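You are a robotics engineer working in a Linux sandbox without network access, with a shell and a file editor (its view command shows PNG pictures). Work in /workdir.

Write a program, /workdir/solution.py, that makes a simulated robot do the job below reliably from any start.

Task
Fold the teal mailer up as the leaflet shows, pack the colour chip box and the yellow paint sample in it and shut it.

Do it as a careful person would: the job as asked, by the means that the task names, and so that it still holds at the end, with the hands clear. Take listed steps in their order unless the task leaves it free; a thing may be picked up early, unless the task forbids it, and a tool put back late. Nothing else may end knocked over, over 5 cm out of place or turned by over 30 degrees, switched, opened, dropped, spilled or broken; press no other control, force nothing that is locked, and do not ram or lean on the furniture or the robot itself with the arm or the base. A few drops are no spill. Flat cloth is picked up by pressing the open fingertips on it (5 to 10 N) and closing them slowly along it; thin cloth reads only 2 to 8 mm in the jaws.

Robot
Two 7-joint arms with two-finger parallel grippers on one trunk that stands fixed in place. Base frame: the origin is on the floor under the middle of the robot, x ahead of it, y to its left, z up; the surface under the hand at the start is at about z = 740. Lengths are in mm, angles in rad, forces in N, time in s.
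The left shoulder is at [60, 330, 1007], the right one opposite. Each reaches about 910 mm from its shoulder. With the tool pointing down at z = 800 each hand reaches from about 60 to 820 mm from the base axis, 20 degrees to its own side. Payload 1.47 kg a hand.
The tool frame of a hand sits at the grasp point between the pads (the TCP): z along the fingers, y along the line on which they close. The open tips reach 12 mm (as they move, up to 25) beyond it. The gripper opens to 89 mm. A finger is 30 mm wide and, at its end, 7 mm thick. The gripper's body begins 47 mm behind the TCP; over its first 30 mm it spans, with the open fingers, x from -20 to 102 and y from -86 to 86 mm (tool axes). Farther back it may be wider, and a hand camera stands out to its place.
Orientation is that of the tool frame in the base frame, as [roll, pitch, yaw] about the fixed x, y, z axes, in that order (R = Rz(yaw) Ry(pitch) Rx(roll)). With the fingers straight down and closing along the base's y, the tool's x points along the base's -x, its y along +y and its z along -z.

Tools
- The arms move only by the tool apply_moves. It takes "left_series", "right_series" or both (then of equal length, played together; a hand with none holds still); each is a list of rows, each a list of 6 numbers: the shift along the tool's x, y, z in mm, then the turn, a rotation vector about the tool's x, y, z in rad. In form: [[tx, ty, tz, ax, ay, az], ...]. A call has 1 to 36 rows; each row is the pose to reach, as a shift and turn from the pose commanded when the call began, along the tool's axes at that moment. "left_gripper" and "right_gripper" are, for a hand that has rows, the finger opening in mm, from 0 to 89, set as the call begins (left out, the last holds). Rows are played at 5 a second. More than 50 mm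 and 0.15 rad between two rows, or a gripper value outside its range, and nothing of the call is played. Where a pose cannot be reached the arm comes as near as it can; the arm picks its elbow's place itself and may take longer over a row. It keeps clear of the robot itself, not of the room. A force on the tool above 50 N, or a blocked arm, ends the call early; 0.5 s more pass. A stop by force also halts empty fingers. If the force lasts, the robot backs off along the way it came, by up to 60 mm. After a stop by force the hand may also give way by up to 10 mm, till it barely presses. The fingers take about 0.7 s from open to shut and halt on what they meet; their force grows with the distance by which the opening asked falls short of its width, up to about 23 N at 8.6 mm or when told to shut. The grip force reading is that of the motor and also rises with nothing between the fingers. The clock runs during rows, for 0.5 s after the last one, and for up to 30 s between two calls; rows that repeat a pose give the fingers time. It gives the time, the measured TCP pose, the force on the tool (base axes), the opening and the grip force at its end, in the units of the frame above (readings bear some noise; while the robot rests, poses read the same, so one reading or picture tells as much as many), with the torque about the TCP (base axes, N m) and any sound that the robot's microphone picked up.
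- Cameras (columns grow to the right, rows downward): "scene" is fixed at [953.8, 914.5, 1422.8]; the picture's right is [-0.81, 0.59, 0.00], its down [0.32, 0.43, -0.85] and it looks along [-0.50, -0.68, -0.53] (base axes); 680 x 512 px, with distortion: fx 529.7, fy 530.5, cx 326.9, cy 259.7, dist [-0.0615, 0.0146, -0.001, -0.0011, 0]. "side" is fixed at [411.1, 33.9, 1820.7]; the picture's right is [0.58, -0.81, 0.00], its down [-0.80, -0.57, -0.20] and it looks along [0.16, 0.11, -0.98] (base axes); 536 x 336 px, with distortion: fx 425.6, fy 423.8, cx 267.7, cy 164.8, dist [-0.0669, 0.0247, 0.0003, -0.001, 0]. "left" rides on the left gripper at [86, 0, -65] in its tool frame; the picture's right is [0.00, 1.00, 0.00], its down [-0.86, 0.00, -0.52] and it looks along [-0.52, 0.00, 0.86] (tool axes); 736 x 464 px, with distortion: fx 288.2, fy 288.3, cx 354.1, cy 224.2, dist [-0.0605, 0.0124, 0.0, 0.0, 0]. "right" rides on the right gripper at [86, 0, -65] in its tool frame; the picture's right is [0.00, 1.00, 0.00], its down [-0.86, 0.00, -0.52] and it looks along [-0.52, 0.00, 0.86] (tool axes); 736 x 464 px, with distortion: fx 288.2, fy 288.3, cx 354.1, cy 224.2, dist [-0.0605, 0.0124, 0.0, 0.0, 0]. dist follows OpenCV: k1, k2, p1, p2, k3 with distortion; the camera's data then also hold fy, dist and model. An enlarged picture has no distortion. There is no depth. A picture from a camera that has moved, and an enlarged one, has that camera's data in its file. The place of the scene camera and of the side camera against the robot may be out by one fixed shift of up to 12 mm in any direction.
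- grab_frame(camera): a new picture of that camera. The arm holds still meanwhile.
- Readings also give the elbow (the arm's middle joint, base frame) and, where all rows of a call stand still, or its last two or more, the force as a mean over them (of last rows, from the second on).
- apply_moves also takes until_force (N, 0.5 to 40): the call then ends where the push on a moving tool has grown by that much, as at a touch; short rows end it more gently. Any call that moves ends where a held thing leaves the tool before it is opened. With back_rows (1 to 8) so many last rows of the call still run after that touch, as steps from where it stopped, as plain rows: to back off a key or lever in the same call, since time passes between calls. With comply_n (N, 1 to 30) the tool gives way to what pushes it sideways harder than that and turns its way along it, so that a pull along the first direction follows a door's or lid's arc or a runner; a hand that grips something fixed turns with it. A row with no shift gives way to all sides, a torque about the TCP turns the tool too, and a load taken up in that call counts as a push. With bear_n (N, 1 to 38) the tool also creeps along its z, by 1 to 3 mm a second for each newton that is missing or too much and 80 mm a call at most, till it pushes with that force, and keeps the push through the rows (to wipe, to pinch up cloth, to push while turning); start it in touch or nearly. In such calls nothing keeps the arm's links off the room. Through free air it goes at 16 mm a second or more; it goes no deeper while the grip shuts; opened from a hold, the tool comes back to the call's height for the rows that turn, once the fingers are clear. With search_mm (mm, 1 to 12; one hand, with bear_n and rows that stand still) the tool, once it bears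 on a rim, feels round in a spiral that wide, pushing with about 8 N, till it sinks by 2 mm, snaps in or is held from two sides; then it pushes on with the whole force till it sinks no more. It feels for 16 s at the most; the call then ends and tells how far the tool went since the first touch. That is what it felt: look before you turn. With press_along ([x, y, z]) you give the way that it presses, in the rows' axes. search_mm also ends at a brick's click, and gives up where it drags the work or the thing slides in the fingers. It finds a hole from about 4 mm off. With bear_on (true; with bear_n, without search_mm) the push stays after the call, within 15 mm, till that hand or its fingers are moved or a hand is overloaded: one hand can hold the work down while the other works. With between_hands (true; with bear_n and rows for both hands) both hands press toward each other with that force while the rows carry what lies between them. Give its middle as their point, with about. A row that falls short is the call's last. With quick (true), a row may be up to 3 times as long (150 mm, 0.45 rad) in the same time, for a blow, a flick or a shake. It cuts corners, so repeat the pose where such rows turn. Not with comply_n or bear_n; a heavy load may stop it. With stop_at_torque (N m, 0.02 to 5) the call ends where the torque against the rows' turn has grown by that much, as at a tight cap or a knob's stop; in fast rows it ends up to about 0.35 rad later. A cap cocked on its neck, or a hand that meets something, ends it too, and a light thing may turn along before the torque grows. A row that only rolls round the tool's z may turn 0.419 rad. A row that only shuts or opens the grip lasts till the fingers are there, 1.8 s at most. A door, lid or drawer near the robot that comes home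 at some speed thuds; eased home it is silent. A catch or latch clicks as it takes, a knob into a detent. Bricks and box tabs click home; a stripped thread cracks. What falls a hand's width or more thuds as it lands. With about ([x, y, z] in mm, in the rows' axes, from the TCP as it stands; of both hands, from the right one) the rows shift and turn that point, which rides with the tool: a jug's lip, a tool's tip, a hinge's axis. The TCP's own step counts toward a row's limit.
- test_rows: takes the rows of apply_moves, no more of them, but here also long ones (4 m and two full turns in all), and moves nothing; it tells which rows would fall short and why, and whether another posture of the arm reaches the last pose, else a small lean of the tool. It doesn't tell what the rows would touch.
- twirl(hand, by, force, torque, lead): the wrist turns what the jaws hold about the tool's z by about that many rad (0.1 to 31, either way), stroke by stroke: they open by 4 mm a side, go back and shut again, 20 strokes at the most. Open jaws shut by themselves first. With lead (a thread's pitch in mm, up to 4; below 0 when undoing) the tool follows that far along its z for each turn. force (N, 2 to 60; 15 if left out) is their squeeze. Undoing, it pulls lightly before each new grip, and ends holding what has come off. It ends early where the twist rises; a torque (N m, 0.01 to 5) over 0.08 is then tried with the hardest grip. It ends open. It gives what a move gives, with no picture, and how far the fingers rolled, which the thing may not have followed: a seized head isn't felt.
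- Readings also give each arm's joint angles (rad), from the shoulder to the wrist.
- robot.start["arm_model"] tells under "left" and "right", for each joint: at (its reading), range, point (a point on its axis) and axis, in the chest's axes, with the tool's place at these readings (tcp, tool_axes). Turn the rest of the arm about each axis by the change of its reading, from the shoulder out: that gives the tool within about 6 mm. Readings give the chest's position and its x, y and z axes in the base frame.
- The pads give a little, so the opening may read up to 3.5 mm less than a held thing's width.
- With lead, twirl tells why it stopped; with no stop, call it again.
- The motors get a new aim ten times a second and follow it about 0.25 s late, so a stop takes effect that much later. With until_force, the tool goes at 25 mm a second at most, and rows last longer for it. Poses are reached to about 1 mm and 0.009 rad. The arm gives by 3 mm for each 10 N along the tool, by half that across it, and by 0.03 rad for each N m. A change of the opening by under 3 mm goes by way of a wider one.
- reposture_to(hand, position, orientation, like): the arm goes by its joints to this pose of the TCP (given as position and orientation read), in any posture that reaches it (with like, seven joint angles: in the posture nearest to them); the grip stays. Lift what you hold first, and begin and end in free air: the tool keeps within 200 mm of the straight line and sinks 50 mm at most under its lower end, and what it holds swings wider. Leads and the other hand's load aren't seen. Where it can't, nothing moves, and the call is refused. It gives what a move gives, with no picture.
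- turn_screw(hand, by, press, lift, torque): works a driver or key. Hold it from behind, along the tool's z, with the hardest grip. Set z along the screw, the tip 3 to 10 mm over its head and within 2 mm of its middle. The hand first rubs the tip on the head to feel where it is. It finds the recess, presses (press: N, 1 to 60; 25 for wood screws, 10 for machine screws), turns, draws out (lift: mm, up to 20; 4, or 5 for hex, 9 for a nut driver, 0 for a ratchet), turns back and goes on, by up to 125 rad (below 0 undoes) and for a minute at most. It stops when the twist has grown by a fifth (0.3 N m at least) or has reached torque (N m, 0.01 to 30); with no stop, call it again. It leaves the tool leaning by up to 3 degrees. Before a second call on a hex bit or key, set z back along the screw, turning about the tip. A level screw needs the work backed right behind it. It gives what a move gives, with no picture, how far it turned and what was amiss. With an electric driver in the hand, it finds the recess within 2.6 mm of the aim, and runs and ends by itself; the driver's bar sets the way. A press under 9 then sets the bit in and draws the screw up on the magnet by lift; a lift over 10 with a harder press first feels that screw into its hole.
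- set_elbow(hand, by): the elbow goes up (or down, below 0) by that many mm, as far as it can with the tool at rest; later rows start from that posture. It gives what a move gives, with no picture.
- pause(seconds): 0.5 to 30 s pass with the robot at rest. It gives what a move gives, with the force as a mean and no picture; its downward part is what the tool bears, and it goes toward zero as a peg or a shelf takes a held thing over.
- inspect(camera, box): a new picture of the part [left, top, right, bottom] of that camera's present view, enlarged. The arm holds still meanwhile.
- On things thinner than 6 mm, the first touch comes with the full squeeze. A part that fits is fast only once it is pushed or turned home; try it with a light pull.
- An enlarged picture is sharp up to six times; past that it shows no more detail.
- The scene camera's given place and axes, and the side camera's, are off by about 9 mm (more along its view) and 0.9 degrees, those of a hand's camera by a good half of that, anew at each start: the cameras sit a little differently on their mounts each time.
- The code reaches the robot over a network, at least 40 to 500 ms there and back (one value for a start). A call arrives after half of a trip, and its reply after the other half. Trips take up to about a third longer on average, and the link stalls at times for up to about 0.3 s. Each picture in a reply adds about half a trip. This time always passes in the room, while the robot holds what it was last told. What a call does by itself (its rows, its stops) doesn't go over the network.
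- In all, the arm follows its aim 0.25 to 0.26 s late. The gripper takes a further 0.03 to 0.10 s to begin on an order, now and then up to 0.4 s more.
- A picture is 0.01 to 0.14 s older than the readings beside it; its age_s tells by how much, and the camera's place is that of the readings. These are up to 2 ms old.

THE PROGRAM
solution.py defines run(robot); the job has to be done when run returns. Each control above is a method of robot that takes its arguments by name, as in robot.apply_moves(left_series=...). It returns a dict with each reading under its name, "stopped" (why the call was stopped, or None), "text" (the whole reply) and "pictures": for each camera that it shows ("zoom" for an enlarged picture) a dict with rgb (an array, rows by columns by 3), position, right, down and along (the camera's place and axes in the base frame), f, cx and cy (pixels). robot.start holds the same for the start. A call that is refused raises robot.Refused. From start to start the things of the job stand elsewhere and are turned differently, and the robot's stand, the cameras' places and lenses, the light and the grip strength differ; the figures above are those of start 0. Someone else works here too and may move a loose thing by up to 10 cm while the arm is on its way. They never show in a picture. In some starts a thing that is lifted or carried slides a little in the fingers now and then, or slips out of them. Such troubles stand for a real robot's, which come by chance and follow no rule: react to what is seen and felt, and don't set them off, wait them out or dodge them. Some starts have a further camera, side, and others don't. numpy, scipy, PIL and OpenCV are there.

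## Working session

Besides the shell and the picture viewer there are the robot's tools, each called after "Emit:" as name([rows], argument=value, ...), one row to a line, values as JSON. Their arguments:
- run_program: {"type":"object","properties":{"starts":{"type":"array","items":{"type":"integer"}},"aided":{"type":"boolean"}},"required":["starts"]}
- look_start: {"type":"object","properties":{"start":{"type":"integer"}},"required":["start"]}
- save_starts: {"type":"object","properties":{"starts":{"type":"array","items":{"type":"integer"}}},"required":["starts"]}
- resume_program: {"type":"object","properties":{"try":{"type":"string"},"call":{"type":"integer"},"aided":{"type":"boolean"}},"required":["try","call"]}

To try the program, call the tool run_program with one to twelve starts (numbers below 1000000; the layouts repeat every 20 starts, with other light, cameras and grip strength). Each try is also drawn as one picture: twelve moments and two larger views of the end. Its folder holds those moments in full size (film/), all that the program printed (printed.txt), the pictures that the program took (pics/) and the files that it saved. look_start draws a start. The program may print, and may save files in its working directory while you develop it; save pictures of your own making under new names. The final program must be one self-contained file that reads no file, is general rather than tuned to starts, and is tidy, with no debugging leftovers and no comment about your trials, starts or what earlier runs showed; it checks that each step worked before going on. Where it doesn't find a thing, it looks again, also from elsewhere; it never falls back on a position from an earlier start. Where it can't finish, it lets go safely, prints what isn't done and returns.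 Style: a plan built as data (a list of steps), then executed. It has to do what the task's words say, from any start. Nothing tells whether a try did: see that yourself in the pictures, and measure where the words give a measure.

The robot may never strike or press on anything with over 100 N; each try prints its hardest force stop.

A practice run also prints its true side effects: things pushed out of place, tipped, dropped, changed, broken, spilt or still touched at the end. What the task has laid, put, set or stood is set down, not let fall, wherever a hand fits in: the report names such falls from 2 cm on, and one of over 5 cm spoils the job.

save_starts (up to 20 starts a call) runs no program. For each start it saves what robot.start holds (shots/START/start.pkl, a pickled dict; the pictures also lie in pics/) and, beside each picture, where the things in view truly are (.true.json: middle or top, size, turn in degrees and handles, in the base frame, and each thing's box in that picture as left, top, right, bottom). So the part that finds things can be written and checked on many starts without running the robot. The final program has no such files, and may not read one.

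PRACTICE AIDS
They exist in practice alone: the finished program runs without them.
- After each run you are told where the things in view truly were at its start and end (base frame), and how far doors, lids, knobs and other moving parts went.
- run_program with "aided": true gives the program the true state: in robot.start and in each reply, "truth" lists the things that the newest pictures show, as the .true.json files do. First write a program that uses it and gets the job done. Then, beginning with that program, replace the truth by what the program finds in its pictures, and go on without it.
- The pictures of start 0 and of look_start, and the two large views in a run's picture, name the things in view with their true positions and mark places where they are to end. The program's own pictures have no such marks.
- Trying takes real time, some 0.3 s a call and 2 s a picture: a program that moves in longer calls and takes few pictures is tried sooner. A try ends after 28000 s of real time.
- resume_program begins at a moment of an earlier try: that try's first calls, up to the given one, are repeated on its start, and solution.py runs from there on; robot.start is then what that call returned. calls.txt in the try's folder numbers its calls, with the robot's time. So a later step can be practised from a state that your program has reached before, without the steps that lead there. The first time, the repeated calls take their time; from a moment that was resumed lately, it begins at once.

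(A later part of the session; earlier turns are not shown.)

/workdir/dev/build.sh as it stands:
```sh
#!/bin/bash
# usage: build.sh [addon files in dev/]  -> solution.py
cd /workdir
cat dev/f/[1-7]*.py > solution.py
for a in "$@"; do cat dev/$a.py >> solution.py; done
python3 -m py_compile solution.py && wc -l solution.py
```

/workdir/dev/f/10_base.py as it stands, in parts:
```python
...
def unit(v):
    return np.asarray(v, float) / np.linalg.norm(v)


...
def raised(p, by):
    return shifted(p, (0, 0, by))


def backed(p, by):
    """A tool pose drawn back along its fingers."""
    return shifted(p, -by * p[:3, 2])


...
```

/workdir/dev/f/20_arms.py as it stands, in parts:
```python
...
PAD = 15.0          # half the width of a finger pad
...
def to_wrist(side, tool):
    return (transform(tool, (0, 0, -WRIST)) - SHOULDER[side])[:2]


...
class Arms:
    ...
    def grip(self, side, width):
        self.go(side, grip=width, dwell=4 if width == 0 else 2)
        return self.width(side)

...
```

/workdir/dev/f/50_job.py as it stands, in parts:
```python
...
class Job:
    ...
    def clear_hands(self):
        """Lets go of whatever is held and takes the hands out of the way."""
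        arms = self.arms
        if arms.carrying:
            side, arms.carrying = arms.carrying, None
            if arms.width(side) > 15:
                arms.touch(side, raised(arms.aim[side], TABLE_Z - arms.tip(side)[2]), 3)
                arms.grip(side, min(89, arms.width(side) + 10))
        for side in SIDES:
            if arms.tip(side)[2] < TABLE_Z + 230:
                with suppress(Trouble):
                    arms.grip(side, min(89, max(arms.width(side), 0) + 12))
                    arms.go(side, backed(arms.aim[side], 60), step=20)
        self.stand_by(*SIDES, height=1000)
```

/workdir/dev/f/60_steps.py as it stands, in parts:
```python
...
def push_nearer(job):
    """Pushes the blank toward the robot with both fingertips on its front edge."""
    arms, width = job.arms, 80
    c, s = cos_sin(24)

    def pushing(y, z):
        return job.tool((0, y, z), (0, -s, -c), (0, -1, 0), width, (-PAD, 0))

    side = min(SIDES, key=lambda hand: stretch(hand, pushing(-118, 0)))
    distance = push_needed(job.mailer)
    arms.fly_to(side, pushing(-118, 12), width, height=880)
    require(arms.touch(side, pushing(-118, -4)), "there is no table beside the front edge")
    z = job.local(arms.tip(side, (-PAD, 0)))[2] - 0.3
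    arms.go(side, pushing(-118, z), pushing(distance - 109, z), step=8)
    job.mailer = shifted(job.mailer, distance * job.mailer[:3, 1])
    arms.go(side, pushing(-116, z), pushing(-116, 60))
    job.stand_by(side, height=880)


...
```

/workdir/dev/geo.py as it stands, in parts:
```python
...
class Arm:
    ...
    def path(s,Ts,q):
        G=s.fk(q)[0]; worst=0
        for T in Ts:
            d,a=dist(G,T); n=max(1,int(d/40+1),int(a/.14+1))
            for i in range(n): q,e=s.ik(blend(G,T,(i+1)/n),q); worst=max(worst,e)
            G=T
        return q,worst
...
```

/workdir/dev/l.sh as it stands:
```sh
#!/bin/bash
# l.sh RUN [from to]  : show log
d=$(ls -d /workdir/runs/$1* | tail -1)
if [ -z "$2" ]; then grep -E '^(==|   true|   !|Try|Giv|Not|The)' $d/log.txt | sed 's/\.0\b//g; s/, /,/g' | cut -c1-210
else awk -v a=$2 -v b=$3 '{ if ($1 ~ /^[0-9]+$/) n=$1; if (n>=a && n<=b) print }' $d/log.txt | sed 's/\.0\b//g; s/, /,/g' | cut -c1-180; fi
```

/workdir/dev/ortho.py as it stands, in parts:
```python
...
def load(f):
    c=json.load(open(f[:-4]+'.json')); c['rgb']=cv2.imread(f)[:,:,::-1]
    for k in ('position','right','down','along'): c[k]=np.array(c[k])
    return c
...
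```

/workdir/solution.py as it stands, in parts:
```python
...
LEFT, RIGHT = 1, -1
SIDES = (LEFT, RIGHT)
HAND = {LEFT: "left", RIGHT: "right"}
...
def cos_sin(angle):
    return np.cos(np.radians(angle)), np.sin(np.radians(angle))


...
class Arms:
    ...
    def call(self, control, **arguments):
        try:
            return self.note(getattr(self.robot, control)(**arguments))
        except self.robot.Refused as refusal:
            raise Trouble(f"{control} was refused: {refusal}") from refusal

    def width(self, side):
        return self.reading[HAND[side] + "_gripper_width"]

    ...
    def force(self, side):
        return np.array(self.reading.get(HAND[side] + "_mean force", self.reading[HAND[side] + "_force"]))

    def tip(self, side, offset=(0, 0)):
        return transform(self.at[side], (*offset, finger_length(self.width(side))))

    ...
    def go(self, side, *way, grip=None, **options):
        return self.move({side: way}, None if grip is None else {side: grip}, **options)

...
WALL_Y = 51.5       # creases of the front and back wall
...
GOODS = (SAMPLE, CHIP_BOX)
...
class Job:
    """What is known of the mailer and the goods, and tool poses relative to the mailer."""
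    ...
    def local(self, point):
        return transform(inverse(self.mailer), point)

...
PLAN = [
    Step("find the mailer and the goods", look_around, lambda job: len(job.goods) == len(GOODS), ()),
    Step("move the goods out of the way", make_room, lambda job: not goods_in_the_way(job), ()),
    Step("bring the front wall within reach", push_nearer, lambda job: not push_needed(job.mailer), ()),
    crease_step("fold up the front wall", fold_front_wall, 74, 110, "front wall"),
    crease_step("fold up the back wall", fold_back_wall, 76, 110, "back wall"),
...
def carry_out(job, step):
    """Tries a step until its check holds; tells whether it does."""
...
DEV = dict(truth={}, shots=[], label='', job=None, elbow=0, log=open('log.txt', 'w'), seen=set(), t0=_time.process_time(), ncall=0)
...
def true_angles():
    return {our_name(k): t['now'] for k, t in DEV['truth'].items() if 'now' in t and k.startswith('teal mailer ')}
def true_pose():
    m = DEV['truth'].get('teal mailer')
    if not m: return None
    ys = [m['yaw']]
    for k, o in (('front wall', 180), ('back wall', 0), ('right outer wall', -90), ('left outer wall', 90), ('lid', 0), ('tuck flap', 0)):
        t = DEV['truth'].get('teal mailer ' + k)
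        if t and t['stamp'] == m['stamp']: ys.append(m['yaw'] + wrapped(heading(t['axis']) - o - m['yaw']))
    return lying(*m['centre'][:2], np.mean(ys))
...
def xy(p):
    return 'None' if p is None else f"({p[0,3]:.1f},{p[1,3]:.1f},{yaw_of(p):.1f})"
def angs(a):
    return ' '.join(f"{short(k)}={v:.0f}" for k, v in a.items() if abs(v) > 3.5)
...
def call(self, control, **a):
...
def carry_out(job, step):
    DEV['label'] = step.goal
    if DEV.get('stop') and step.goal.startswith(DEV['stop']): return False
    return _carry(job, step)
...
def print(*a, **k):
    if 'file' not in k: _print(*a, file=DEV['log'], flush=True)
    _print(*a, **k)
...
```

Emit:
run_program(starts=[1,3,19], aided=true)

```text
start 1: the program ran to its end; ended at 187 s after 99 calls; force stops 0; side effects: none; picture: runs/047_start1/film.png
truly, at the start (base frame, mm): teal mailer middle [686.0, -34.0, 741.0], turned 69.0 degrees; colour chip box middle [507.0, -158.0, 748.0], turned 83.0 degrees; teal mailer inside top [682.0, -33.0, 743.0], turned 69.0 degrees; yellow paint sample middle [689.0, 262.0, 750.0], turned -130.0 degrees; teal mailer left inner wall middle [622.0, -200.0, 741.0], turned to -0.0 degrees (shut 90.0, open 0.0); teal mailer left wall top middle [634.0, -171.0, 741.0], turned to -0.0 degrees (shut 90.0, open 0.0); teal mailer left back ear middle [575.0, -102.0, 741.0], turned to 0.0 degrees (shut 90.0, open 0.0); teal mailer left lid wing middle [502.0, -64.0, 741.0], turned to 0.0 degrees (shut 90.0, open 0.0); teal mailer left outer wall middle [646.0, -140.0, 741.0], turned to -0.0 degrees (shut 90.0, open 0.0); teal mailer left front ear middle [724.0, -158.0, 741.0], turned to -0.0 degrees (shut 90.0, open 0.0); teal mailer back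 wall middle [610.0, -5.0, 741.0], turned to -0.0 degrees (shut 90.0, open 0.0); teal mailer lid middle [536.0, 23.0, 741.0], turned to -0.0 degrees (shut 90.0, open 0.0); teal mailer tuck flap middle [465.0, 50.0, 741.0], turned to -0.0 degrees (shut 90.0, open 0.0); teal mailer front wall middle [761.0, -63.0, 741.0], turned to 0.0 degrees (shut 90.0, open 0.0); teal mailer right lid wing middle [569.0, 110.0, 741.0], turned to 0.0 degrees (shut 90.0, open 0.0); teal mailer right back ear middle [648.0, 90.0, 741.0], turned to 0.0 degrees (shut 90.0, open 0.0)
truly, at the end (base frame, mm): teal mailer middle [540.0, 38.0, 742.0], turned 90.0 degrees; colour chip box middle [540.0, -264.0, 748.0], turned 0.0 degrees; teal mailer inside top [536.0, 38.0, 743.0], turned 90.0 degrees; yellow paint sample middle [541.0, 347.0, 750.0], turned 179.0 degrees; teal mailer right inner wall middle [539.0, 216.0, 742.0], turned to 0.1 degrees (shut 90.0, open 0.0); teal mailer left inner wall middle [541.0, -139.0, 742.0], turned to 0.0 degrees (shut 90.0, open 0.0); teal mailer right wall top middle [540.0, 184.0, 742.0], turned to 0.1 degrees (shut 90.0, open 0.0); teal mailer left wall top middle [541.0, -107.0, 742.0], turned to 0.0 degrees (shut 90.0, open 0.0); teal mailer right front ear middle [595.0, 141.0, 769.0], turned to -1.9 degrees (shut 90.0, open 0.0); teal mailer left front ear middle [596.0, -64.0, 769.0], turned to -1.9 degrees (shut 90.0, open 0.0); teal mailer left outer wall middle [541.0, -75.0, 742.0], turned to 0.0 degrees (shut 90.0, open 0.0); teal mailer right outer wall middle [540.0, 151.0, 742.0], turned to 0.0 degrees (shut 90.0, open 0.0); teal mailer left back ear middle [461.0, -64.0, 742.0], turned to 0.1 degrees (shut 90.0, open 0.0); teal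 mailer right back ear middle [460.0, 140.0, 742.0], turned to 0.1 degrees (shut 90.0, open 0.0); teal mailer left lid wing middle [380.0, -56.0, 741.0], turned to 0.0 degrees (shut 90.0, open 0.0); teal mailer right lid wing middle [379.0, 131.0, 741.0], turned to 0.1 degrees (shut 90.0, open 0.0)
truly, parts that move: teal mailer left inner wall turns from 90 (shut) to 0 (open) degrees: -0 at the start, -0 to -0 on the way, 0 at the end; teal mailer left wall top turns from 90 (shut) to 0 (open) degrees: -0 at the start, -0 to -0 on the way, 0 at the end; teal mailer left back ear turns from 90 (shut) to 0 (open) degrees: 0 at the start, 0 to 0.1 on the way, 0.1 at the end; teal mailer left lid wing turns from 90 (shut) to 0 (open) degrees: 0 at the start, 0 to 0 on the way, 0 at the end; teal mailer left outer wall turns from 90 (shut) to 0 (open) degrees: -0 at the start, -0 to 0.1 on the way, 0 at the end; teal mailer left front ear turns from 90 (shut) to 0 (open) degrees: -0 at the start, -15.1 to 0.1 on the way, -1.9 at the end; teal mailer back wall turns from 90 (shut) to 0 (open) degrees: -0 at the start, -0 to 0.1 on the way, -0 at the end; teal mailer lid turns from 90 (shut) to 0 (open) degrees: -0 at the start, -0.3 to -0 on the way, -0.3 at the end
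Not done: fold up the back wall; fold in the right ears; fold in the left ears; roll in the left side wall; roll in the right side wall; pack the yellow paint sample; pack the colour chip box; fold the lid's left wing; fold the lid's right wing; fold the tuck flap; shut the lid.

start 3: the program ran to its end; ended at 169 s after 97 calls; force stops 0; side effects: none; picture: runs/047_start3/film.png
truly, at the start (base frame, mm): teal mailer middle [657.0, 97.0, 741.0], turned 67.0 degrees; colour chip box middle [489.0, -320.0, 748.0], turned -144.0 degrees; teal mailer inside top [653.0, 99.0, 743.0], turned 67.0 degrees; yellow paint sample middle [530.0, 342.0, 750.0], turned -61.0 degrees; teal mailer left inner wall middle [588.0, -67.0, 741.0], turned to -0.0 degrees (shut 90.0, open 0.0); teal mailer left back ear middle [544.0, 34.0, 741.0], turned to 0.0 degrees (shut 90.0, open 0.0); teal mailer left wall top middle [600.0, -37.0, 741.0], turned to -0.0 degrees (shut 90.0, open 0.0); teal mailer left lid wing middle [473.0, 74.0, 741.0], turned to 0.0 degrees (shut 90.0, open 0.0); teal mailer left outer wall middle [613.0, -7.0, 741.0], turned to -0.0 degrees (shut 90.0, open 0.0); teal mailer tuck flap middle [440.0, 189.0, 741.0], turned to -0.0 degrees (shut 90.0, open 0.0); teal mailer left front ear middle [690.0, -28.0, 741.0], turned to -0.0 degrees (shut 90.0, open 0.0); teal mailer back wall middle [582.0, 129.0, 741.0], turned to -0.0 degrees (shut 90.0, open 0.0); teal mailer lid middle [509.0, 160.0, 741.0], turned to -0.0 degrees (shut 90.0, open 0.0); teal mailer right lid wing middle [545.0, 246.0, 741.0], turned to 0.0 degrees (shut 90.0, open 0.0); teal mailer right back ear middle [624.0, 222.0, 741.0], turned to 0.0 degrees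 (shut 90.0, open 0.0); teal mailer front wall middle [731.0, 66.0, 741.0], turned to 0.0 degrees (shut 90.0, open 0.0)
truly, at the end (base frame, mm): teal mailer middle [540.0, 41.0, 742.0], turned 90.0 degrees; colour chip box middle [489.0, -320.0, 748.0], turned -144.0 degrees; teal mailer inside top [536.0, 41.0, 743.0], turned 90.0 degrees; yellow paint sample middle [530.0, 342.0, 750.0], turned -61.0 degrees; teal mailer left inner wall middle [540.0, -137.0, 742.0], turned to -0.0 degrees (shut 90.0, open 0.0); teal mailer right inner wall middle [540.0, 218.0, 742.0], turned to -0.0 degrees (shut 90.0, open 0.0); teal mailer left wall top middle [540.0, -105.0, 742.0], turned to 0.0 degrees (shut 90.0, open 0.0); teal mailer right wall top middle [540.0, 186.0, 742.0], turned to 0.0 degrees (shut 90.0, open 0.0); teal mailer left front ear middle [597.0, -62.0, 769.0], turned to -1.1 degrees (shut 90.0, open 0.0); teal mailer left outer wall middle [540.0, -72.0, 742.0], turned to 0.2 degrees (shut 90.0, open 0.0); teal mailer right front ear middle [597.0, 143.0, 769.0], turned to -1.1 degrees (shut 90.0, open 0.0); teal mailer right outer wall middle [540.0, 154.0, 742.0], turned to 0.5 degrees (shut 90.0, open 0.0); teal mailer left back ear middle [461.0, -62.0, 742.0], turned to 0.3 degrees (shut 90.0, open 0.0); teal mailer right back ear middle [461.0, 143.0, 742.0], turned to 0.5 degrees (shut 90.0, open 0.0); teal mailer right lid wing middle [379.0, 134.0, 742.0], turned to 0.4 degrees (shut 90.0, open 0.0); teal mailer left lid wing middle [380.0, -53.0, 742.0], turned to 0.2 degrees (shut 90.0, open 0.0)
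truly, parts that move: teal mailer left inner wall turns from 90 (shut) to 0 (open) degrees: -0 at the start, -0 to -0 on the way, -0 at the end; teal mailer left back ear turns from 90 (shut) to 0 (open) degrees: 0 at the start, 0 to 0.3 on the way, 0.3 at the end; teal mailer left wall top turns from 90 (shut) to 0 (open) degrees: -0 at the start, -0 to -0 on the way, 0 at the end; teal mailer left lid wing turns from 90 (shut) to 0 (open) degrees: 0 at the start, 0 to 0.2 on the way, 0.2 at the end; teal mailer left outer wall turns from 90 (shut) to 0 (open) degrees: -0 at the start, -0 to 0.3 on the way, 0.2 at the end; teal mailer tuck flap turns from 90 (shut) to 0 (open) degrees: -0 at the start, -0 to -0 on the way, 0 at the end; teal mailer left front ear turns from 90 (shut) to 0 (open) degrees: -0 at the start, -14.5 to -0 on the way, -1.1 at the end; teal mailer back wall turns from 90 (shut) to 0 (open) degrees: -0 at the start, -0 to 0.9 on the way, -0 at the end
Trying to fold up the front wall: the front wall is not between the fingers.
Not done: fold up the back wall; fold in the right ears; fold in the left ears; roll in the left side wall; roll in the right side wall; pack the yellow paint sample; pack the colour chip box; fold the lid's left wing; fold the lid's right wing; fold the tuck flap; shut the lid.

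start 19: the program ran to its end; ended at 156 s after 78 calls; force stops 0; side effects: none; picture: runs/047_start19/film.png
truly, at the start (base frame, mm): teal mailer middle [656.0, 117.0, 741.0], turned 110.0 degrees; colour chip box middle [670.0, -185.0, 748.0], turned -95.0 degrees; teal mailer inside top [652.0, 115.0, 743.0], turned 110.0 degrees; yellow paint sample middle [666.0, 409.0, 750.0], turned -156.0 degrees; teal mailer right lid wing middle [473.0, 148.0, 741.0], turned to 0.0 degrees (shut 90.0, open 0.0); teal mailer right back ear middle [546.0, 185.0, 741.0], turned to 0.0 degrees (shut 90.0, open 0.0); teal mailer tuck flap middle [435.0, 35.0, 741.0], turned to -0.0 degrees (shut 90.0, open 0.0); teal mailer lid middle [506.0, 61.0, 741.0], turned to -0.0 degrees (shut 90.0, open 0.0); teal mailer right inner wall middle [594.0, 283.0, 741.0], turned to -0.0 degrees (shut 90.0, open 0.0); teal mailer right wall top middle [605.0, 253.0, 741.0], turned to -0.0 degrees (shut 90.0, open 0.0); teal mailer right outer wall middle [617.0, 223.0, 741.0], turned to -0.0 degrees (shut 90.0, open 0.0); teal mailer back wall middle [580.0, 88.0, 741.0], turned to -0.0 degrees (shut 90.0, open 0.0); teal mailer left lid wing middle [538.0, -27.0, 741.0], turned to 0.0 degrees (shut 90.0, open 0.0); teal mailer right front ear middle [695.0, 240.0, 741.0], turned to -0.0 degrees (shut 90.0, open 0.0)
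truly, at the end (base frame, mm): teal mailer middle [540.0, 41.0, 742.0], turned 90.0 degrees; colour chip box middle [539.0, -264.0, 748.0], turned -180.0 degrees; teal mailer inside top [536.0, 41.0, 743.0], turned 90.0 degrees; yellow paint sample middle [666.0, 409.0, 750.0], turned -156.0 degrees; teal mailer right inner wall middle [540.0, 219.0, 742.0], turned to -0.0 degrees (shut 90.0, open 0.0); teal mailer left inner wall middle [541.0, -136.0, 742.0], turned to 0.0 degrees (shut 90.0, open 0.0); teal mailer left front ear middle [597.0, -61.0, 769.0], turned to -1.8 degrees (shut 90.0, open 0.0); teal mailer right wall top middle [540.0, 187.0, 742.0], turned to 0.0 degrees (shut 90.0, open 0.0); teal mailer left wall top middle [541.0, -104.0, 742.0], turned to 0.1 degrees (shut 90.0, open 0.0); teal mailer right front ear middle [596.0, 144.0, 769.0], turned to -1.8 degrees (shut 90.0, open 0.0); teal mailer right outer wall middle [540.0, 154.0, 742.0], turned to 0.2 degrees (shut 90.0, open 0.0); teal mailer left outer wall middle [541.0, -72.0, 742.0], turned to 0.0 degrees (shut 90.0, open 0.0); teal mailer right back ear middle [460.0, 144.0, 742.0], turned to 0.1 degrees (shut 90.0, open 0.0); teal mailer left back ear middle [461.0, -61.0, 742.0], turned to 0.1 degrees (shut 90.0, open 0.0); teal mailer right lid wing middle [379.0, 134.0, 741.0], turned to 0.1 degrees (shut 90.0, open 0.0); teal mailer front wall middle [596.0, 42.0, 770.0], turned to 82.0 degrees (shut 90.0, open 0.0)
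truly, parts that move: teal mailer right lid wing turns from 90 (shut) to 0 (open) degrees: 0 at the start, 0 to 0.1 on the way, 0.1 at the end; teal mailer right back ear turns from 90 (shut) to 0 (open) degrees: 0 at the start, 0 to 0.1 on the way, 0.1 at the end; teal mailer tuck flap turns from 90 (shut) to 0 (open) degrees: -0 at the start, -0 to -0 on the way, -0 at the end; teal mailer lid turns from 90 (shut) to 0 (open) degrees: -0 at the start, -0.3 to -0 on the way, -0.3 at the end; teal mailer right inner wall turns from 90 (shut) to 0 (open) degrees: -0 at the start, -0 to -0 on the way, -0 at the end; teal mailer right wall top turns from 90 (shut) to 0 (open) degrees: -0 at the start, -0 to -0 on the way, 0 at the end; teal mailer right outer wall turns from 90 (shut) to 0 (open) degrees: -0 at the start, -0 to 0.2 on the way, 0.2 at the end; teal mailer back wall turns from 90 (shut) to 0 (open) degrees: -0 at the start, -0 to 0.4 on the way, -0 at the end
Not done: fold up the back wall; fold in the right ears; fold in the left ears; roll in the left side wall; roll in the right side wall; pack the yellow paint sample; pack the colour chip box; fold the lid's left wing; fold the lid's right wing; fold the tuck flap; shut the lid.
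```

```bash
cd /workdir; for r in 047 048 049; do dev/l.sh $r; done
```

```text
== find the mailer and the goods call 12 t=18 cpu=0 E-367 clicks 0 M(657,97,67)  | (530,342,-61) (489,-320,-144)
   true M(657,97,67)  | (530,342,-61) (489,-320,-144)
== bring the front wall within reach call 23 t=35 cpu=0 E-367 clicks 0 M(617,112,68.3)  | (530,342,-61) (489,-320,-144)
   true M(617,112,68.3)  | (530,342,-61) (489,-320,-144)
== bring the front wall within reach call 34 t=52 cpu=1 E-367 clicks 0 M(577,128,68.2)  | (530,342,-61) (489,-320,-144)
   true M(577,128,68.2)  | (530,342,-61) (489,-320,-144)
Trying to fold up the front wall: the front wall is not between the fingers.
   ! 52 right hand out of reach,approached as far as the arm can: row 4 (row 4: the arm would meet the other arm; short by 15 mm and 0 rad)
== fold up the front wall call 60 t=99 cpu=1 E-334 clicks 0 M(562,116,67.6)  | (530,342,-61) (489,-320,-144)
   true M(562,116,67.6)  | (530,342,-61) (489,-320,-144)
== fold up the front wall call 97 t=169 cpu=1 E-330 clicks 0 M(540,41,90) FW=85 | (530,342,-61) (489,-320,-144)
   true M(540,41,90) FW=80 | (530,342,-61) (489,-320,-144)
Not done: fold up the back wall; fold in the right ears; fold in the left ears; roll in the left side wall; roll in the right side wall; pack the yellow paint sample; pack the colour chip box; fold the lid's lels: cannot access '/workdir/runs/048*': No such file or directory
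grep: /log.txt: No such file or directory
ls: cannot access '/workdir/runs/049*': No such file or directory
grep: /log.txt: No such file or directory
```

```bash
cd /workdir && dev/l.sh 047_start3 12 75 | cut -c1-170; dev/l.sh 047_start19; ls -l --time-style=full-iso runs/047*/log.txt runs/047*/solution.py | cut -c30-
```

```text
  13 fly<push_nearer L[11,-109.5,127.9] F[0.4,-1,-0.4] w80.1 q6=0.7 E-367
  14 fly<push_nearer L[1.3,-133.6,17.1] F[0.3,0.1,-0.3] w80.1 q6=0.5 E-367
  15 fly<push_nearer L[0.5,-132,18.5] F[-0.5,0.7,0.2] w80.1 q6=0.5 E-367
  16 touch<push_nearer L[-1.2,-130.5,6.5] F[-0.6,0.6,0.8] w80.1 q6=0.5 E-367
  17 push_nearer L[-0.3,-42.2,9.3] F[0.1,-1.6,4.3] w80.6 q6=0.2 E-367
  18 push_nearer L[-0.1,-128.3,65.9] F[0.5,-0.4,-0.1] w80.1 q6=0.3 E-367
  19 fly<stand_by L[71.5,51,145.2] F[-0.2,-0.2,-0.2] w0 q6=1 E-367
  20 fly<stand_by L[81.1,73.2,149.6] F[0.2,-0.2,0.2] w0 q6=1.1 E-367
== bring the front wall within reach call 23 t=35 cpu=0 E-367 clicks 0 M(617,112,68.3)  | (530,342,-61) (489,-320,-144)
   true M(617,112,68.3)  | (530,342,-61) (489,-320,-144)
  24 fly<push_nearer L[12.7,-101.4,128.4] F[1.4,-0.4,0.3] w80.2 q6=0.5 E-367
  25 fly<push_nearer L[-0.1,-126.6,19.5] F[-0.8,1.1,0.9] w80.2 q6=0.3 E-367
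  26 fly<push_nearer L[-0.6,-133,17.1] F[0,0.2,-0.3] w80.2 q6=0.4 E-367
  27 touch<push_nearer L[0.2,-135.3,6.2] F[-0.4,0.1,1.3] w80.2 q6=0.4 E-367
  28 push_nearer L[-0.2,-81.9,6.3] F[0.7,-1.7,2.8] w80.2 q6=0.2 E-367
  29 push_nearer L[0.7,-129.7,64.8] F[0.3,0,-0.6] w80.2 q6=0.3 E-367
  30 fly<stand_by L[73.8,50,145.9] F[-0.4,-0.3,0.4] w0.1 q6=1 E-367
  31 fly<stand_by L[83.7,73.4,149.6] F[-0,0.1,0] w0.1 q6=1.1 E-367
== bring the front wall within reach call 34 t=52 cpu=1 E-367 clicks 0 M(577,128,68.2)  | (530,342,-61) (489,-320,-144)
   true M(577,128,68.2)  | (530,342,-61) (489,-320,-144)
  35 fly<raise_front_wall L[39.8,7.1,131.3] F[-0.6,0.3,-0.7] w45.2 q6=0.9 R[-63.9,-6.3,127.3] F[-0.4,-1.2,0.5] w0 q6=-0.1 E-259
  36 fly<raise_front_wall L[-5.7,-62,108.6] F[0,-0.1,0.1] w45.2 q6=1.1 R[-20,28.1,124.4] F[-0,-0.2,-0.7] w0 q6=-0.2 E-194
  37 fly<raise_front_wall L[-28.1,-92.9,101.8] F[-0.7,1.4,0.6] w45.2 q6=1.4 E-194
  38 fly<raise_front_wall L[-29.2,-92.2,72.5] F[-0.1,0.4,0.1] w45.2 q6=1.3 R[-18.9,28.8,27.4] F[0.3,-1.1,-0.3] w0 q6=-0.5 E-175
  39 touch<hold_down R[-19.5,28.7,13.6] F[-0.4,-0.4,0.1] w0 q6=-0.5 E-168
  40 hold_down<raise_front_wall R[-20.2,29,13.3] F[1.5,-1.1,16.5] w0 q6=-0.6 E-175
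  41 raise_front_wall<fold_front_wall L[-29.9,-89.1,9] F[0,0.4,0.6] w45.2 q6=1.1 R[-20.2,29,13.3] F[3.2,-2.7,23.6] w0 q6=-0.6 E-175
  42 touch<raise_front_wall L[-30.4,-90.2,3.2] F[0.2,0.6,0.8] w45.2 q6=1.1 R[-20.3,28.9,13.3] F[2.8,-1.6,23.4] w0 q6=-0.6 E-175
  43 raise_front_wall<fold_front_wall L[-26.7,-51.5,47.2] F[-0.6,0.1,-1] w45.2 q6=1.1 R[-20.5,30.1,13.3] F[1.2,0.4,26.2] w0 q6=-0.6 E-176
  44 raise_front_wall<fold_front_wall L[-26.5,-91.6,13.4] F[0.4,-0.5,1.2] w45.2 q6=1.2 R[-20.5,30.1,13.3] F[0.1,0.6,26.5] w0 q6=-0.6 E-176
  45 raise_front_wall<fold_front_wall L[-26.7,-61.7,35.4] F[0.4,0.3,0] w45.2 q6=1.1 R[-20.5,30.1,13.3] F[1.6,0.1,26.3] w0 q6=-0.6 E-176
  46 raise_front_wall<fold_front_wall L[-26.8,-43.6,32.1] F[-0.3,-0.8,0.3] w20 q6=1.1 R[-20.5,30.1,13.3] F[-0.8,0.1,26.8] w0 q6=-0.6 E-176
  47 raise_front_wall<fold_front_wall L[-26.2,-53.5,32.1] F[-0.2,-0.1,0.2] w0.1 q6=0.9 R[-20.5,30.1,13.3] F[1,0.2,26.2] w0 q6=-0.6 E-176
Trying to fold up the front wall: the front wall is not between the fingers.
  48 grip<clear_hands L[-26.4,-53.3,31.8] F[-0.2,0.2,-0] w11.9 q6=0.9 R[-20.5,30.1,13.3] F[0.9,-0.2,26.4] w0 q6=-0.6 E-176
  49 clear_hands L[-28.1,-52.7,89.5] F[0.9,0.6,-0.4] w11.9 q6=1 R[-20.5,30.1,13.3] F[0.1,0.3,27.1] w0 q6=-0.6 E-176
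  50 grip<clear_hands R[-19.5,29.5,12.3] F[2.5,-1,25.1] w13.4 q6=-0.6 E-175
  51 clear_hands R[-66.2,55.3,31.2] F[-0.9,0.6,-0.9] w11.8 q6=-0.6 E-198
   ! 52 right hand out of reach,approached as far as the arm can: row 4 (row 4: the arm would meet the other arm; short by 15 mm and 0 rad)
  52 unwind<stand_by R[-57,51.5,183] F[0.1,-0.9,0.1] w11.8 q6=-0.1 E-215
  54 fly<stand_by L[14.5,-6.7,237.8] F[-0.4,0.7,-0.2] w0.2 q6=1.1 R[-270.8,-71.5,150.8] F[0.3,-0.5,0.2] w0.1 q6=1.1 E-313
  55 fly<stand_by L[59.5,45.8,239.7] F[-0,-0.5,-0.2] w0.2 q6=1.2 E-313
  56 fly<stand_by L[84.8,68.6,148] F[0.2,-1.5,0.4] w0.2 q6=1.1 E-313
  57 fly<stand_by L[79.2,72.8,150.3] F[-0.4,-0.1,0.4] w0.2 q6=1.1 R[-272.3,-67.7,149.6] F[0.2,0.9,-0.9] w0.1 q6=1.1 E-318
== fold up the front wall call 60 t=99 cpu=1 E-334 clicks 0 M(562,116,67.6)  | (530,342,-61) (489,-320,-144)
   true M(562,116,67.6)  | (530,342,-61) (489,-320,-144)
  61 fly<raise_front_wall L[67.5,5.8,133.1] F[-0.3,-1,-0.5] w45 q6=1 R[-20.2,10.6,128.6] F[-0.2,-0.1,-0.5] w0.1 q6=-0.1 E-218
  62 fly<raise_front_wall L[37,-59.8,112.9] F[0.3,0.3,0.7] w45 q6=1.1 R[35.8,29.7,123.2] F[-0.6,-0.2,-0.7] w0.1 q6=-0.1 E-149
  63 fly<raise_front_wall L[25.8,-89.8,104.8] F[0.5,-0.1,-0.5] w45 q6=1.3 E-149
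  64 fly<raise_front_wall L[27.4,-92,102.7] F[0.1,0.5,-1.2] w45 q6=1.3 E-149
  65 fly<raise_front_wall L[27.5,-91.3,71.7] F[-0.5,-1,0] w45 q6=1.2 R[35.4,31.1,25.8] F[0.1,-0.3,1] w0.1 q6=-0.4 E-146
  66 fly<raise_front_wall R[37.9,27.7,24.7] F[0,-0.1,0] w0.1 q6=-0.4 E-148
  67 touch<hold_down R[38.3,28.8,13.6] F[-0.8,0.8,0.3] w0.1 q6=-0.4 E-147
  68 hold_down<raise_front_wall R[37.9,28.7,13.4] F[2.2,-0.1,15.8] w0.1 q6=-0.5 E-150
  69 raise_front_wall<fold_front_wall L[27.7,-89.5,9] F[-0.2,0.2,0.1] w45 q6=1.1 R[37.9,28.8,13.4] F[3.2,-1.6,24.7] w0.1 q6=-0.5 E-150
  70 touch<raise_front_wall L[27.7,-90.3,3.1] F[0.1,-0.8,0] w45 q6=1.1 R[37.9,28.8,13.4] F[1.9,-1.3,25.9] w0.1 q6=-0.5 E-150
  71 raise_front_wall<fold_front_wall L[28.2,-55.6,53.7] F[-0.8,-6,4.2] w45.9 q6=1.1 R[37.9,30.1,13.5] F[2.4,0.7,25.4] w0.1 q6=-0.5 E-150
  72 raise_front_wall<fold_front_wall L[27.3,-90.9,12.1] F[-0.3,-0.2,0] w44.2 q6=1.1 R[37.9,30.2,13.5] F[2,1.6,25.6] w0.1 q6=-0.5 E-150
  73 raise_front_wall<fold_front_wall L[26.9,-62.4,37.6] F[-0.6,-2.6,0.6] w45.2 q6=1.1 R[37.9,30.2,13.5] F[1.2,1,25.2] w0.1 q6=-0.5 E-150
  74 raise_front_wall<fold_front_wall L[27.7,-44,33.3] F[-0.8,-3.6,0.3] w20.7 q6=1 R[37.9,30.2,13.5] F[1.2,-0.3,24.2] w0.1 q6=-0.5 E-150
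  75 raise_front_wall<fold_front_wall L[28,-50.5,32.2] F[-0.9,2.5,0.9] w3.1 q6=0.9 R[37.9,30.2,13.5] F[2,0.9,25.4] w0.1 q6=-0.5 E-150
== find the mailer and the goods call 13 t=19 cpu=0 E-374 clicks 0 M(656,117,110.3)  | (666,409,-156) (670,-185,-95)
   true M(656,117,110.3)  | (666,409,-156) (670,-185,-95)
== move the goods out of the way call 33 t=56 cpu=1 E-351 clicks 0 M(656,117,110.3)  | (666,409,-156) (539,-264,-180)
   true M(656,117,110.3)  | (666,409,-156) (539,-264,-180)
== bring the front wall within reach call 43 t=76 cpu=1 E-346 clicks 0 M(617,102,110.3)  | (666,409,-156) (539,-264,-180)
   true M(617,102,110.3)  | (666,409,-156) (539,-264,-180)
== fold up the front wall call 78 t=154 cpu=1 E-363 clicks 0 M(540,41,90) FW=82 | (666,409,-156) (539,-264,-180)
   true M(540,41,90) FW=82 | (666,409,-156) (539,-264,-180)
Not done: fold up the back wall; fold in the right ears; fold in the left ears; roll in the left side wall; roll in the right side wall; pack the yellow paint sample; pack the colour chip box; fold the lid's le
1 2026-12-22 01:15:01.123050173 +0000 runs/047_start1/log.txt
7 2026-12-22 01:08:55.375931469 +0000 runs/047_start1/solution.py
8 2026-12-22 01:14:20.229177562 +0000 runs/047_start19/log.txt
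7 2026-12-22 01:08:57.150722660 +0000 runs/047_start19/solution.py
4 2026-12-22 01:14:51.936726487 +0000 runs/047_start3/log.txt
7 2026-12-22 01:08:58.506508509 +0000 runs/047_start3/solution.py
```

```bash
cd /workdir && sed -i 's|d=$(ls -d /workdir/runs/$1\* \| tail -1)|d=/workdir/runs/$1; [ -d $d ] \|\| d=$(ls -d /workdir/runs/$1* \| tail -1)|' dev/l.sh && cat dev/l.sh | head -4; dev/l.sh 047_start1; dev/l.sh 047_start1 50 72 | cut -c1-170
```

```text
#!/bin/bash
# l.sh RUN [from to]  : show log
d=/workdir/runs/$1; [ -d $d ] || d=$(ls -d /workdir/runs/$1* | tail -1)
if [ -z "$2" ]; then grep -E '^(==|   true|   !|Try|Giv|Not|The)' $d/log.txt | sed 's/\.0\b//g; s/, /,/g' | cut -c1-210
== find the mailer and the goods call 13 t=18 cpu=0 E-376 clicks 0 M(686,-34,68.9)  | (689,262,-130) (507,-158,83)
   true M(686,-34,68.9)  | (689,262,-130) (507,-158,83)
== move the goods out of the way call 51 t=86 cpu=1 E-370 clicks 0 M(686,-34,68.9)  | (541,347,179) (540,-264,0)
   true M(686,-34,68.9)  | (541,347,179) (540,-264,0)
== bring the front wall within reach call 61 t=107 cpu=1 E-333 clicks 0 M(572,12,68.9)  | (541,347,179) (540,-264,0)
   true M(572,12,68.9)  | (541,347,179) (540,-264,0)
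== fold up the front wall call 99 t=185 cpu=1 E-326 clicks 0 M(540,38,90) FW=85 | (541,347,179) (540,-264,0)
   true M(540,38,90) FW=83 | (541,347,179) (540,-264,0)
Not done: fold up the back wall; fold in the right ears; fold in the left ears; roll in the left side wall; roll in the right side wall; pack the yellow paint sample; pack the colour chip box; fold the lid's le
  52 fly<push_nearer R[-37.5,-90.4,133.2] F[0.1,-0.3,0.1] w80.2 q6=0.8 E-248
  53 fly<push_nearer R[-1.3,-132.2,16.7] F[0.3,-0.6,-0.6] w80.2 q6=0.9 E-203
  54 touch<push_nearer R[-0.5,-132.6,6.7] F[0.6,0.4,0.3] w80.2 q6=0.8 E-204
  55 push_nearer R[-0.1,-2.2,6.5] F[1.8,-0.7,3.2] w80.2 q6=0.5 E-163
  56 push_nearer R[0.6,-127.5,65.6] F[0.4,-0.3,-0.2] w80.2 q6=0.6 E-179
  57 fly<stand_by R[-116.4,-52.6,139.4] F[-0.3,-0.6,0] w0 q6=0.7 E-311
  58 fly<stand_by R[-161.3,-22,149.6] F[0.7,0.5,0.3] w0 q6=1 E-333
== bring the front wall within reach call 61 t=107 cpu=1 E-333 clicks 0 M(572,12,68.9)  | (541,347,179) (540,-264,0)
   true M(572,12,68.9)  | (541,347,179) (540,-264,0)
  62 fly<raise_front_wall L[49.7,30.7,131.1] F[0.4,-0,-0.2] w0.1 q6=0.7 R[-91,-59.2,122.2] F[-0.4,-1.7,0.4] w44.7 q6=0.9 E-297
  63 fly<raise_front_wall L[-38.4,30.6,122.9] F[-0.8,0.1,0.1] w0.1 q6=0.5 R[-28.7,-91.3,101.6] F[-0.1,-0.8,0.6] w44.7 q6=1.3 E-241
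  64 fly<raise_front_wall L[-37.4,28,123.7] F[0.3,-0.7,-0.5] w0.1 q6=0.5 E-242
  65 fly<raise_front_wall L[-35.6,27,26.5] F[-1,0.1,-0.1] w0.1 q6=0.3 R[-27.4,-92,72.8] F[0.1,0.7,0.1] w44.7 q6=1.2 E-241
  66 fly<raise_front_wall L[-38.2,29.5,25.8] F[-0.2,-1.1,0] w0.1 q6=0.3 E-241
  67 touch<hold_down L[-37.6,29.4,13.6] F[0.5,0.6,1] w0.1 q6=0.2 E-241
  68 hold_down<raise_front_wall L[-37.7,30.1,13.3] F[0,-1.3,19.8] w0.1 q6=0.2 E-241
  69 raise_front_wall<fold_front_wall L[-37.7,30.1,13.3] F[0.2,-0.3,27.3] w0.1 q6=0.2 R[-28.2,-90.5,10.7] F[1.1,-0.1,0.4] w44.7 q6=1.1 E-237
  70 touch<raise_front_wall L[-37.7,30.1,13.3] F[-0.4,-1.8,26.6] w0.1 q6=0.2 R[-27.7,-90.5,3.1] F[-0,-0.5,-0.6] w44.7 q6=1.1 E-234
  71 raise_front_wall<fold_front_wall L[-37.8,31,13.3] F[1.7,0.6,27.9] w0.1 q6=0.2 R[-28.9,-57.7,52.6] F[-0.5,-6.5,3.9] w46.5 q6=1.1 E-237
  72 raise_front_wall<fold_front_wall L[-37.8,31,13.3] F[0.8,-0,27.2] w0.1 q6=0.2 R[-28.3,-90.4,13.6] F[0,-0.1,-0.5] w44.7 q6=1.1 E-235
```

```bash
cd /workdir && cat > dev/x.sh <<'E'
#!/bin/bash
# x.sh STATE.pkl [addons] <<EOF  (body of def exp(job): ...)  -> solution.py for resume_program
cd /workdir; st=$1; shift
python3 - "$st" > /tmp/xhead.py <<'P'
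import sys,pickle,base64
print("\nimport base64\nSTATE = pickle.loads(base64.b64decode(%r))" % base64.b64encode(open(sys.argv[1],'rb').read()))
print('''
def go_on(job, goal):
    for step in PLAN[[s.goal.startswith(goal) for s in PLAN].index(True):]:
        if not carry_out(job, step): print("Not done:", step.goal); return
def tr(job, *names):
    job.arms.call('grab_frame', camera='scene'); a = true_angles()
    print(DEV['ncall'], xy(true_pose()), angs({k: v for k, v in a.items() if not names or k in names}), *[f"{HAND[s][0]}{np.round(job.local(job.arms.tip(s)), 1).tolist()}F{np.round(job.mailer[:3, :3].T @ job.arms.force(s), 1).tolist()}w{job.arms.width(s)}" for s in SIDES])
def _run(robot):
    robot.start.setdefault('pictures', {})
    job = Job(robot); job.mailer = STATE['mailer']; job.angles = STATE['angles']; job.goods = {g: STATE['goods'][g.name] for g in GOODS}
    if STATE.get('eyes') is not None: job.eyes.correction = STATE['eyes']
    exp(job)
def exp(job):
    arms = job.arms''')
P
cat /tmp/xhead.py > dev/xx.py; sed 's/^/    /' >> dev/xx.py
dev/build.sh "$@" xx
E
chmod +x dev/x.sh; dev/x.sh runs/047_start3/state_34.pkl aid log <<'E'
side, x = LEFT, -28
at = partial(scooping, job.mailer, side, x)
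table = job.local(arms.tip(side, (0, -side * 22.5)))[2] - 0.7
print(table)
def on_arc(angle, radius, lower=0, width=45):
    c, s = cos_sin(angle)
    return at(-WALL_Y - radius * c, table + radius * s - lower, width)
tr(job)
arms.go(side, at(-109, table), dwell=1); tr(job)
arms.go(side, on_arc(0, 50), dwell=1); tr(job)
arms.call('inspect', camera='left', box=[250, 200, 480, 400])
for a in (0, 9, 18, 27):
    arms.go(side, *(on_arc(angle, 50) for angle in range(a, a + 10, 3)), dwell=1); tr(job)
E
```

```text
1250 solution.py
```

Emit:
resume_program(try="047_start3", call=42, aided=true)

```text
start 3: the program ran to its end; ended at 80 s after 14 calls; force stops 0; side effects: sample box is still touched; sample box front is still touched; picture: runs/048_start3/film.png
truly, at the start (base frame, mm): teal mailer middle [657.0, 97.0, 741.0], turned 67.0 degrees; colour chip box middle [489.0, -320.0, 748.0], turned -144.0 degrees; teal mailer inside top [653.0, 99.0, 743.0], turned 67.0 degrees; yellow paint sample middle [530.0, 342.0, 750.0], turned -61.0 degrees; teal mailer left inner wall middle [588.0, -67.0, 741.0], turned to -0.0 degrees (shut 90.0, open 0.0); teal mailer left back ear middle [544.0, 34.0, 741.0], turned to 0.0 degrees (shut 90.0, open 0.0); teal mailer left wall top middle [600.0, -37.0, 741.0], turned to -0.0 degrees (shut 90.0, open 0.0); teal mailer left lid wing middle [473.0, 74.0, 741.0], turned to 0.0 degrees (shut 90.0, open 0.0); teal mailer left outer wall middle [613.0, -7.0, 741.0], turned to -0.0 degrees (shut 90.0, open 0.0); teal mailer tuck flap middle [440.0, 189.0, 741.0], turned to -0.0 degrees (shut 90.0, open 0.0); teal mailer left front ear middle [690.0, -28.0, 741.0], turned to -0.0 degrees (shut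 90.0, open 0.0); teal mailer back wall middle [582.0, 129.0, 741.0], turned to -0.0 degrees (shut 90.0, open 0.0); teal mailer lid middle [509.0, 160.0, 741.0], turned to -0.0 degrees (shut 90.0, open 0.0); teal mailer right lid wing middle [545.0, 246.0, 741.0], turned to 0.0 degrees (shut 90.0, open 0.0); teal mailer right back ear middle [624.0, 222.0, 741.0], turned to 0.0 degrees (shut 90.0, open 0.0); teal mailer front wall middle [731.0, 66.0, 741.0], turned to 0.0 degrees (shut 90.0, open 0.0)
truly, at the end (base frame, mm): teal mailer middle [575.0, 131.0, 741.0], turned 67.0 degrees; colour chip box middle [489.0, -320.0, 748.0], turned -144.0 degrees; teal mailer inside top [571.0, 133.0, 743.0], turned 67.0 degrees; yellow paint sample middle [530.0, 342.0, 750.0], turned -61.0 degrees; teal mailer front wall middle [646.0, 102.0, 756.0], turned to 30.7 degrees (shut 90.0, open 0.0); teal mailer back wall middle [500.0, 162.0, 741.0], turned to 0.1 degrees (shut 90.0, open 0.0); teal mailer left back ear middle [462.0, 67.0, 741.0], turned to 0.1 degrees (shut 90.0, open 0.0); teal mailer left front ear middle [605.0, 8.0, 756.0], turned to 0.0 degrees (shut 90.0, open 0.0); teal mailer left outer wall middle [532.0, 27.0, 741.0], turned to 0.0 degrees (shut 90.0, open 0.0); teal mailer left wall top middle [519.0, -3.0, 742.0], turned to 0.0 degrees (shut 90.0, open 0.0); teal mailer lid middle [427.0, 193.0, 742.0], turned to -0.0 degrees (shut 90.0, open 0.0); teal mailer right front ear middle [684.0, 197.0, 756.0], turned to 0.1 degrees (shut 90.0, open 0.0); teal mailer left lid wing middle [391.0, 106.0, 742.0], turned to 0.0 degrees (shut 90.0, open 0.0); teal mailer left inner wall middle [507.0, -33.0, 742.0], turned to 0.0 degrees (shut 90.0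, open 0.0); teal mailer right back ear middle [541.0, 256.0, 742.0], turned to 0.0 degrees (shut 90.0, open 0.0); teal mailer right outer wall middle [618.0, 236.0, 742.0], turned to 0.1 degrees (shut 90.0, open 0.0)
truly, parts that move: teal mailer left inner wall turns from 90 (shut) to 0 (open) degrees: -0 at the start, -0 to -0 on the way, 0 at the end; teal mailer left back ear turns from 90 (shut) to 0 (open) degrees: 0 at the start, 0 to 0.1 on the way, 0.1 at the end; teal mailer left wall top turns from 90 (shut) to 0 (open) degrees: -0 at the start, -0 to -0 on the way, 0 at the end; teal mailer left lid wing turns from 90 (shut) to 0 (open) degrees: 0 at the start, 0 to 0 on the way, 0 at the end; teal mailer left outer wall turns from 90 (shut) to 0 (open) degrees: -0 at the start, -0 to -0 on the way, 0 at the end; teal mailer tuck flap turns from 90 (shut) to 0 (open) degrees: -0 at the start, -0 to -0 on the way, 0 at the end; teal mailer left front ear turns from 90 (shut) to 0 (open) degrees: -0 at the start, -0 to -0 on the way, 0 at the end; teal mailer back wall turns from 90 (shut) to 0 (open) degrees: -0 at the start, -0 to 0.1 on the way, 0.1 at the end
0.0388741950475151
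1 (576.0,131.0,67.0)  l[-29.0, -91.8, 3.0]F[0.6, 0.9, 0.0]w45.3 r[-20.4, 29.6, 13.4]F[0.9, -1.2, 24.9]w0.0
3 (576.0,131.0,67.0)  l[-28.9, -86.7, 3.1]F[1.5, -0.0, 0.4]w45.3 r[-20.4, 29.6, 13.4]F[1.9, -0.3, 25.1]w0.0
5 (576.0,131.0,67.0)  l[-28.5, -83.6, 5.1]F[-0.2, -10.1, 0.6]w46.7 r[-20.3, 29.9, 13.4]F[0.3, 0.4, 26.4]w0.0
8 (575.0,131.0,67.5) FW=8 l[-28.4, -82.6, 11.1]F[-1.0, -9.2, -0.8]w46.7 r[-20.4, 30.3, 13.5]F[0.1, 0.9, 27.6]w0.0
10 (575.0,131.0,67.5) FW=15 l[-27.9, -80.9, 18.4]F[0.5, -8.5, -2.5]w46.7 r[-20.4, 30.5, 13.5]F[2.0, 0.1, 25.4]w0.0
12 (575.0,131.0,67.5) FW=24 l[-27.7, -77.7, 27.2]F[0.6, -7.9, 0.1]w46.7 r[-20.5, 30.6, 13.5]F[1.6, 0.9, 26.5]w0.0
14 (575.0,131.0,67.5) FW=31 l[-27.6, -74.2, 33.0]F[0.3, -8.3, 0.9]w46.7 r[-20.4, 30.7, 13.5]F[0.3, 1.1, 26.4]w0.0
```

```bash
cd /workdir && python3 - <<'E'
def sub(f,a,b):
    s=open(f).read(); assert s.count(a)==1,(f,a,s.count(a)); open(f,'w').write(s.replace(a,b))
f='dev/f/60_steps.py'
sub(f,'''            table = job.local(arms.tip(side, (0, -side * 22.5)))[2] - 0.7
        arms.go(side, at(-109, table), on_arc(0, 50)''','''            table = job.local(arms.tip(side, (0, -side * 22.5)))[2] - 0.7
        start = at(-109, table)
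        # An arm that pushes toward its own shoulder gives way upward, so it aims that much lower.
        table -= 2.4 * max(0, -job.mailer[:2, 1] @ unit(to_wrist(side, start)))
        arms.go(side, start, on_arc(0, 50)''')
sub(f,"z = job.local(arms.tip(side, (-PAD, 0)))[2] - 0.3","z = job.local(arms.tip(side, (-PAD, 0)))[2] - 1.2")
f='dev/f/50_job.py'
sub(f,'''                    arms.grip(side, min(89, max(arms.width(side), 0) + 12))
                    arms.go(side, backed(arms.aim[side], 60), step=20)''','''                    if arms.width(side) > 1:
                        arms.grip(side, min(89, arms.width(side) + 12))
                    lifted = raised(arms.aim[side], 12)
                    arms.go(side, lifted, backed(lifted, 60), step=20)''')
E
python3 - <<'E'
import pickle,numpy as np
from PIL import Image,ImageDraw
D=pickle.load(open('/workdir/runs/046_start2/shots.pkl','rb'))
S=D['shots']
for i,s in enumerate(S): print(i,s['camera'],s['ncall'],s['label'][:22],end=' | ')
E
```

```text
0 left 4 find the mailer and th | 1 right 5 find the mailer and th | 2 left 9 find the mailer and th | 3 right 10 find the mailer and th | 4 left 11 find the mailer and th | 5 right 12 find the mailer and th | 6 scene 13 find the mailer and th | 7 left 46 fold up the front wall | 8 right 47 fold up the front wall | 9 scene 48 fold up the front wall | 10 left 76 fold up the back wall | 11 right 77 fold up the back wall | 12 scene 78 fold up the back wall | 13 left 96 fold in the right ears | 14 right 97 fold in the right ears | 15 scene 98 fold in the right ears | 16 left 115 fold in the left ears | 17 right 116 fold in the left ears | 18 scene 117 fold in the left ears | 19 left 134 fold in the left ears | 20 right 135 fold in the left ears | 21 scene 136 fold in the left ears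 | 22 left 167 roll in the left side  | 23 right 168 roll in the left side  | 24 scene 169 roll in the left side  | 25 left 201 roll in the right side | 26 right 202 roll in the right side | 27 scene 203 roll in the right side | 28 left 207 pack the yellow paint  | 29 left 210 pack the yellow paint  | 30 left 226 pack the yellow paint  | 31 right 227 pack the yellow paint  | 32 scene 228 pack the yellow paint  | 33 right 231 pack the colour chip b | 34 right 233 pack the colour chip b | 35 left 246 pack the colour chip b | 36 right 247 pack the colour chip b | 37 scene 248 pack the colour chip b | 38 left 263 fold the lid's left wi | 39 right 264 fold the lid's left wi | 40 scene 265 fold the lid's left wi | 41 left 281 fold the lid's right w | 42 right 282 fold the lid's right w | 43 scene 283 fold the lid's right w | 44 left 303 fold the tuck flap | 45 right 304 fold the tuck flap | 46 scene 305 fold the tuck flap | 
```

```bash
cd /workdir && cat > dev/vs.py <<'E'
import pickle,numpy as np,cv2,glob
from PIL import Image,ImageDraw
def load(run): return pickle.load(open(glob.glob(f'/workdir/runs/{run}*/shots.pkl')[0],'rb'))
def sheet(ims,cols,w,labels=None,f='/workdir/v/a.jpg'):
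    ims=[Image.fromarray(np.ascontiguousarray(i).astype(np.uint8)).convert('RGB') for i in ims]
    h=max(int(i.height*w/i.width) for i in ims); rows=(len(ims)+cols-1)//cols
    W=Image.new('RGB',(cols*w,rows*h))
    for k,i in enumerate(ims):
        j=i.resize((w,int(i.height*w/i.width)),Image.LANCZOS)
        if labels is not None: ImageDraw.Draw(j).text((4,4),str(labels[k]),fill=(255,255,0))
        W.paste(j,((k%cols)*w,(k//cols)*h))
    W.save(f,quality=92)
E
python3 - <<'E'
import sys; sys.path.insert(0,'/workdir/dev')
from vs import *
S=load('046')['shots']; I=[0,1,2,3,7,8,10,11]
sheet([S[i]['picture']['rgb'] for i in I],2,736,I)
E
```

```text
(no output)
```

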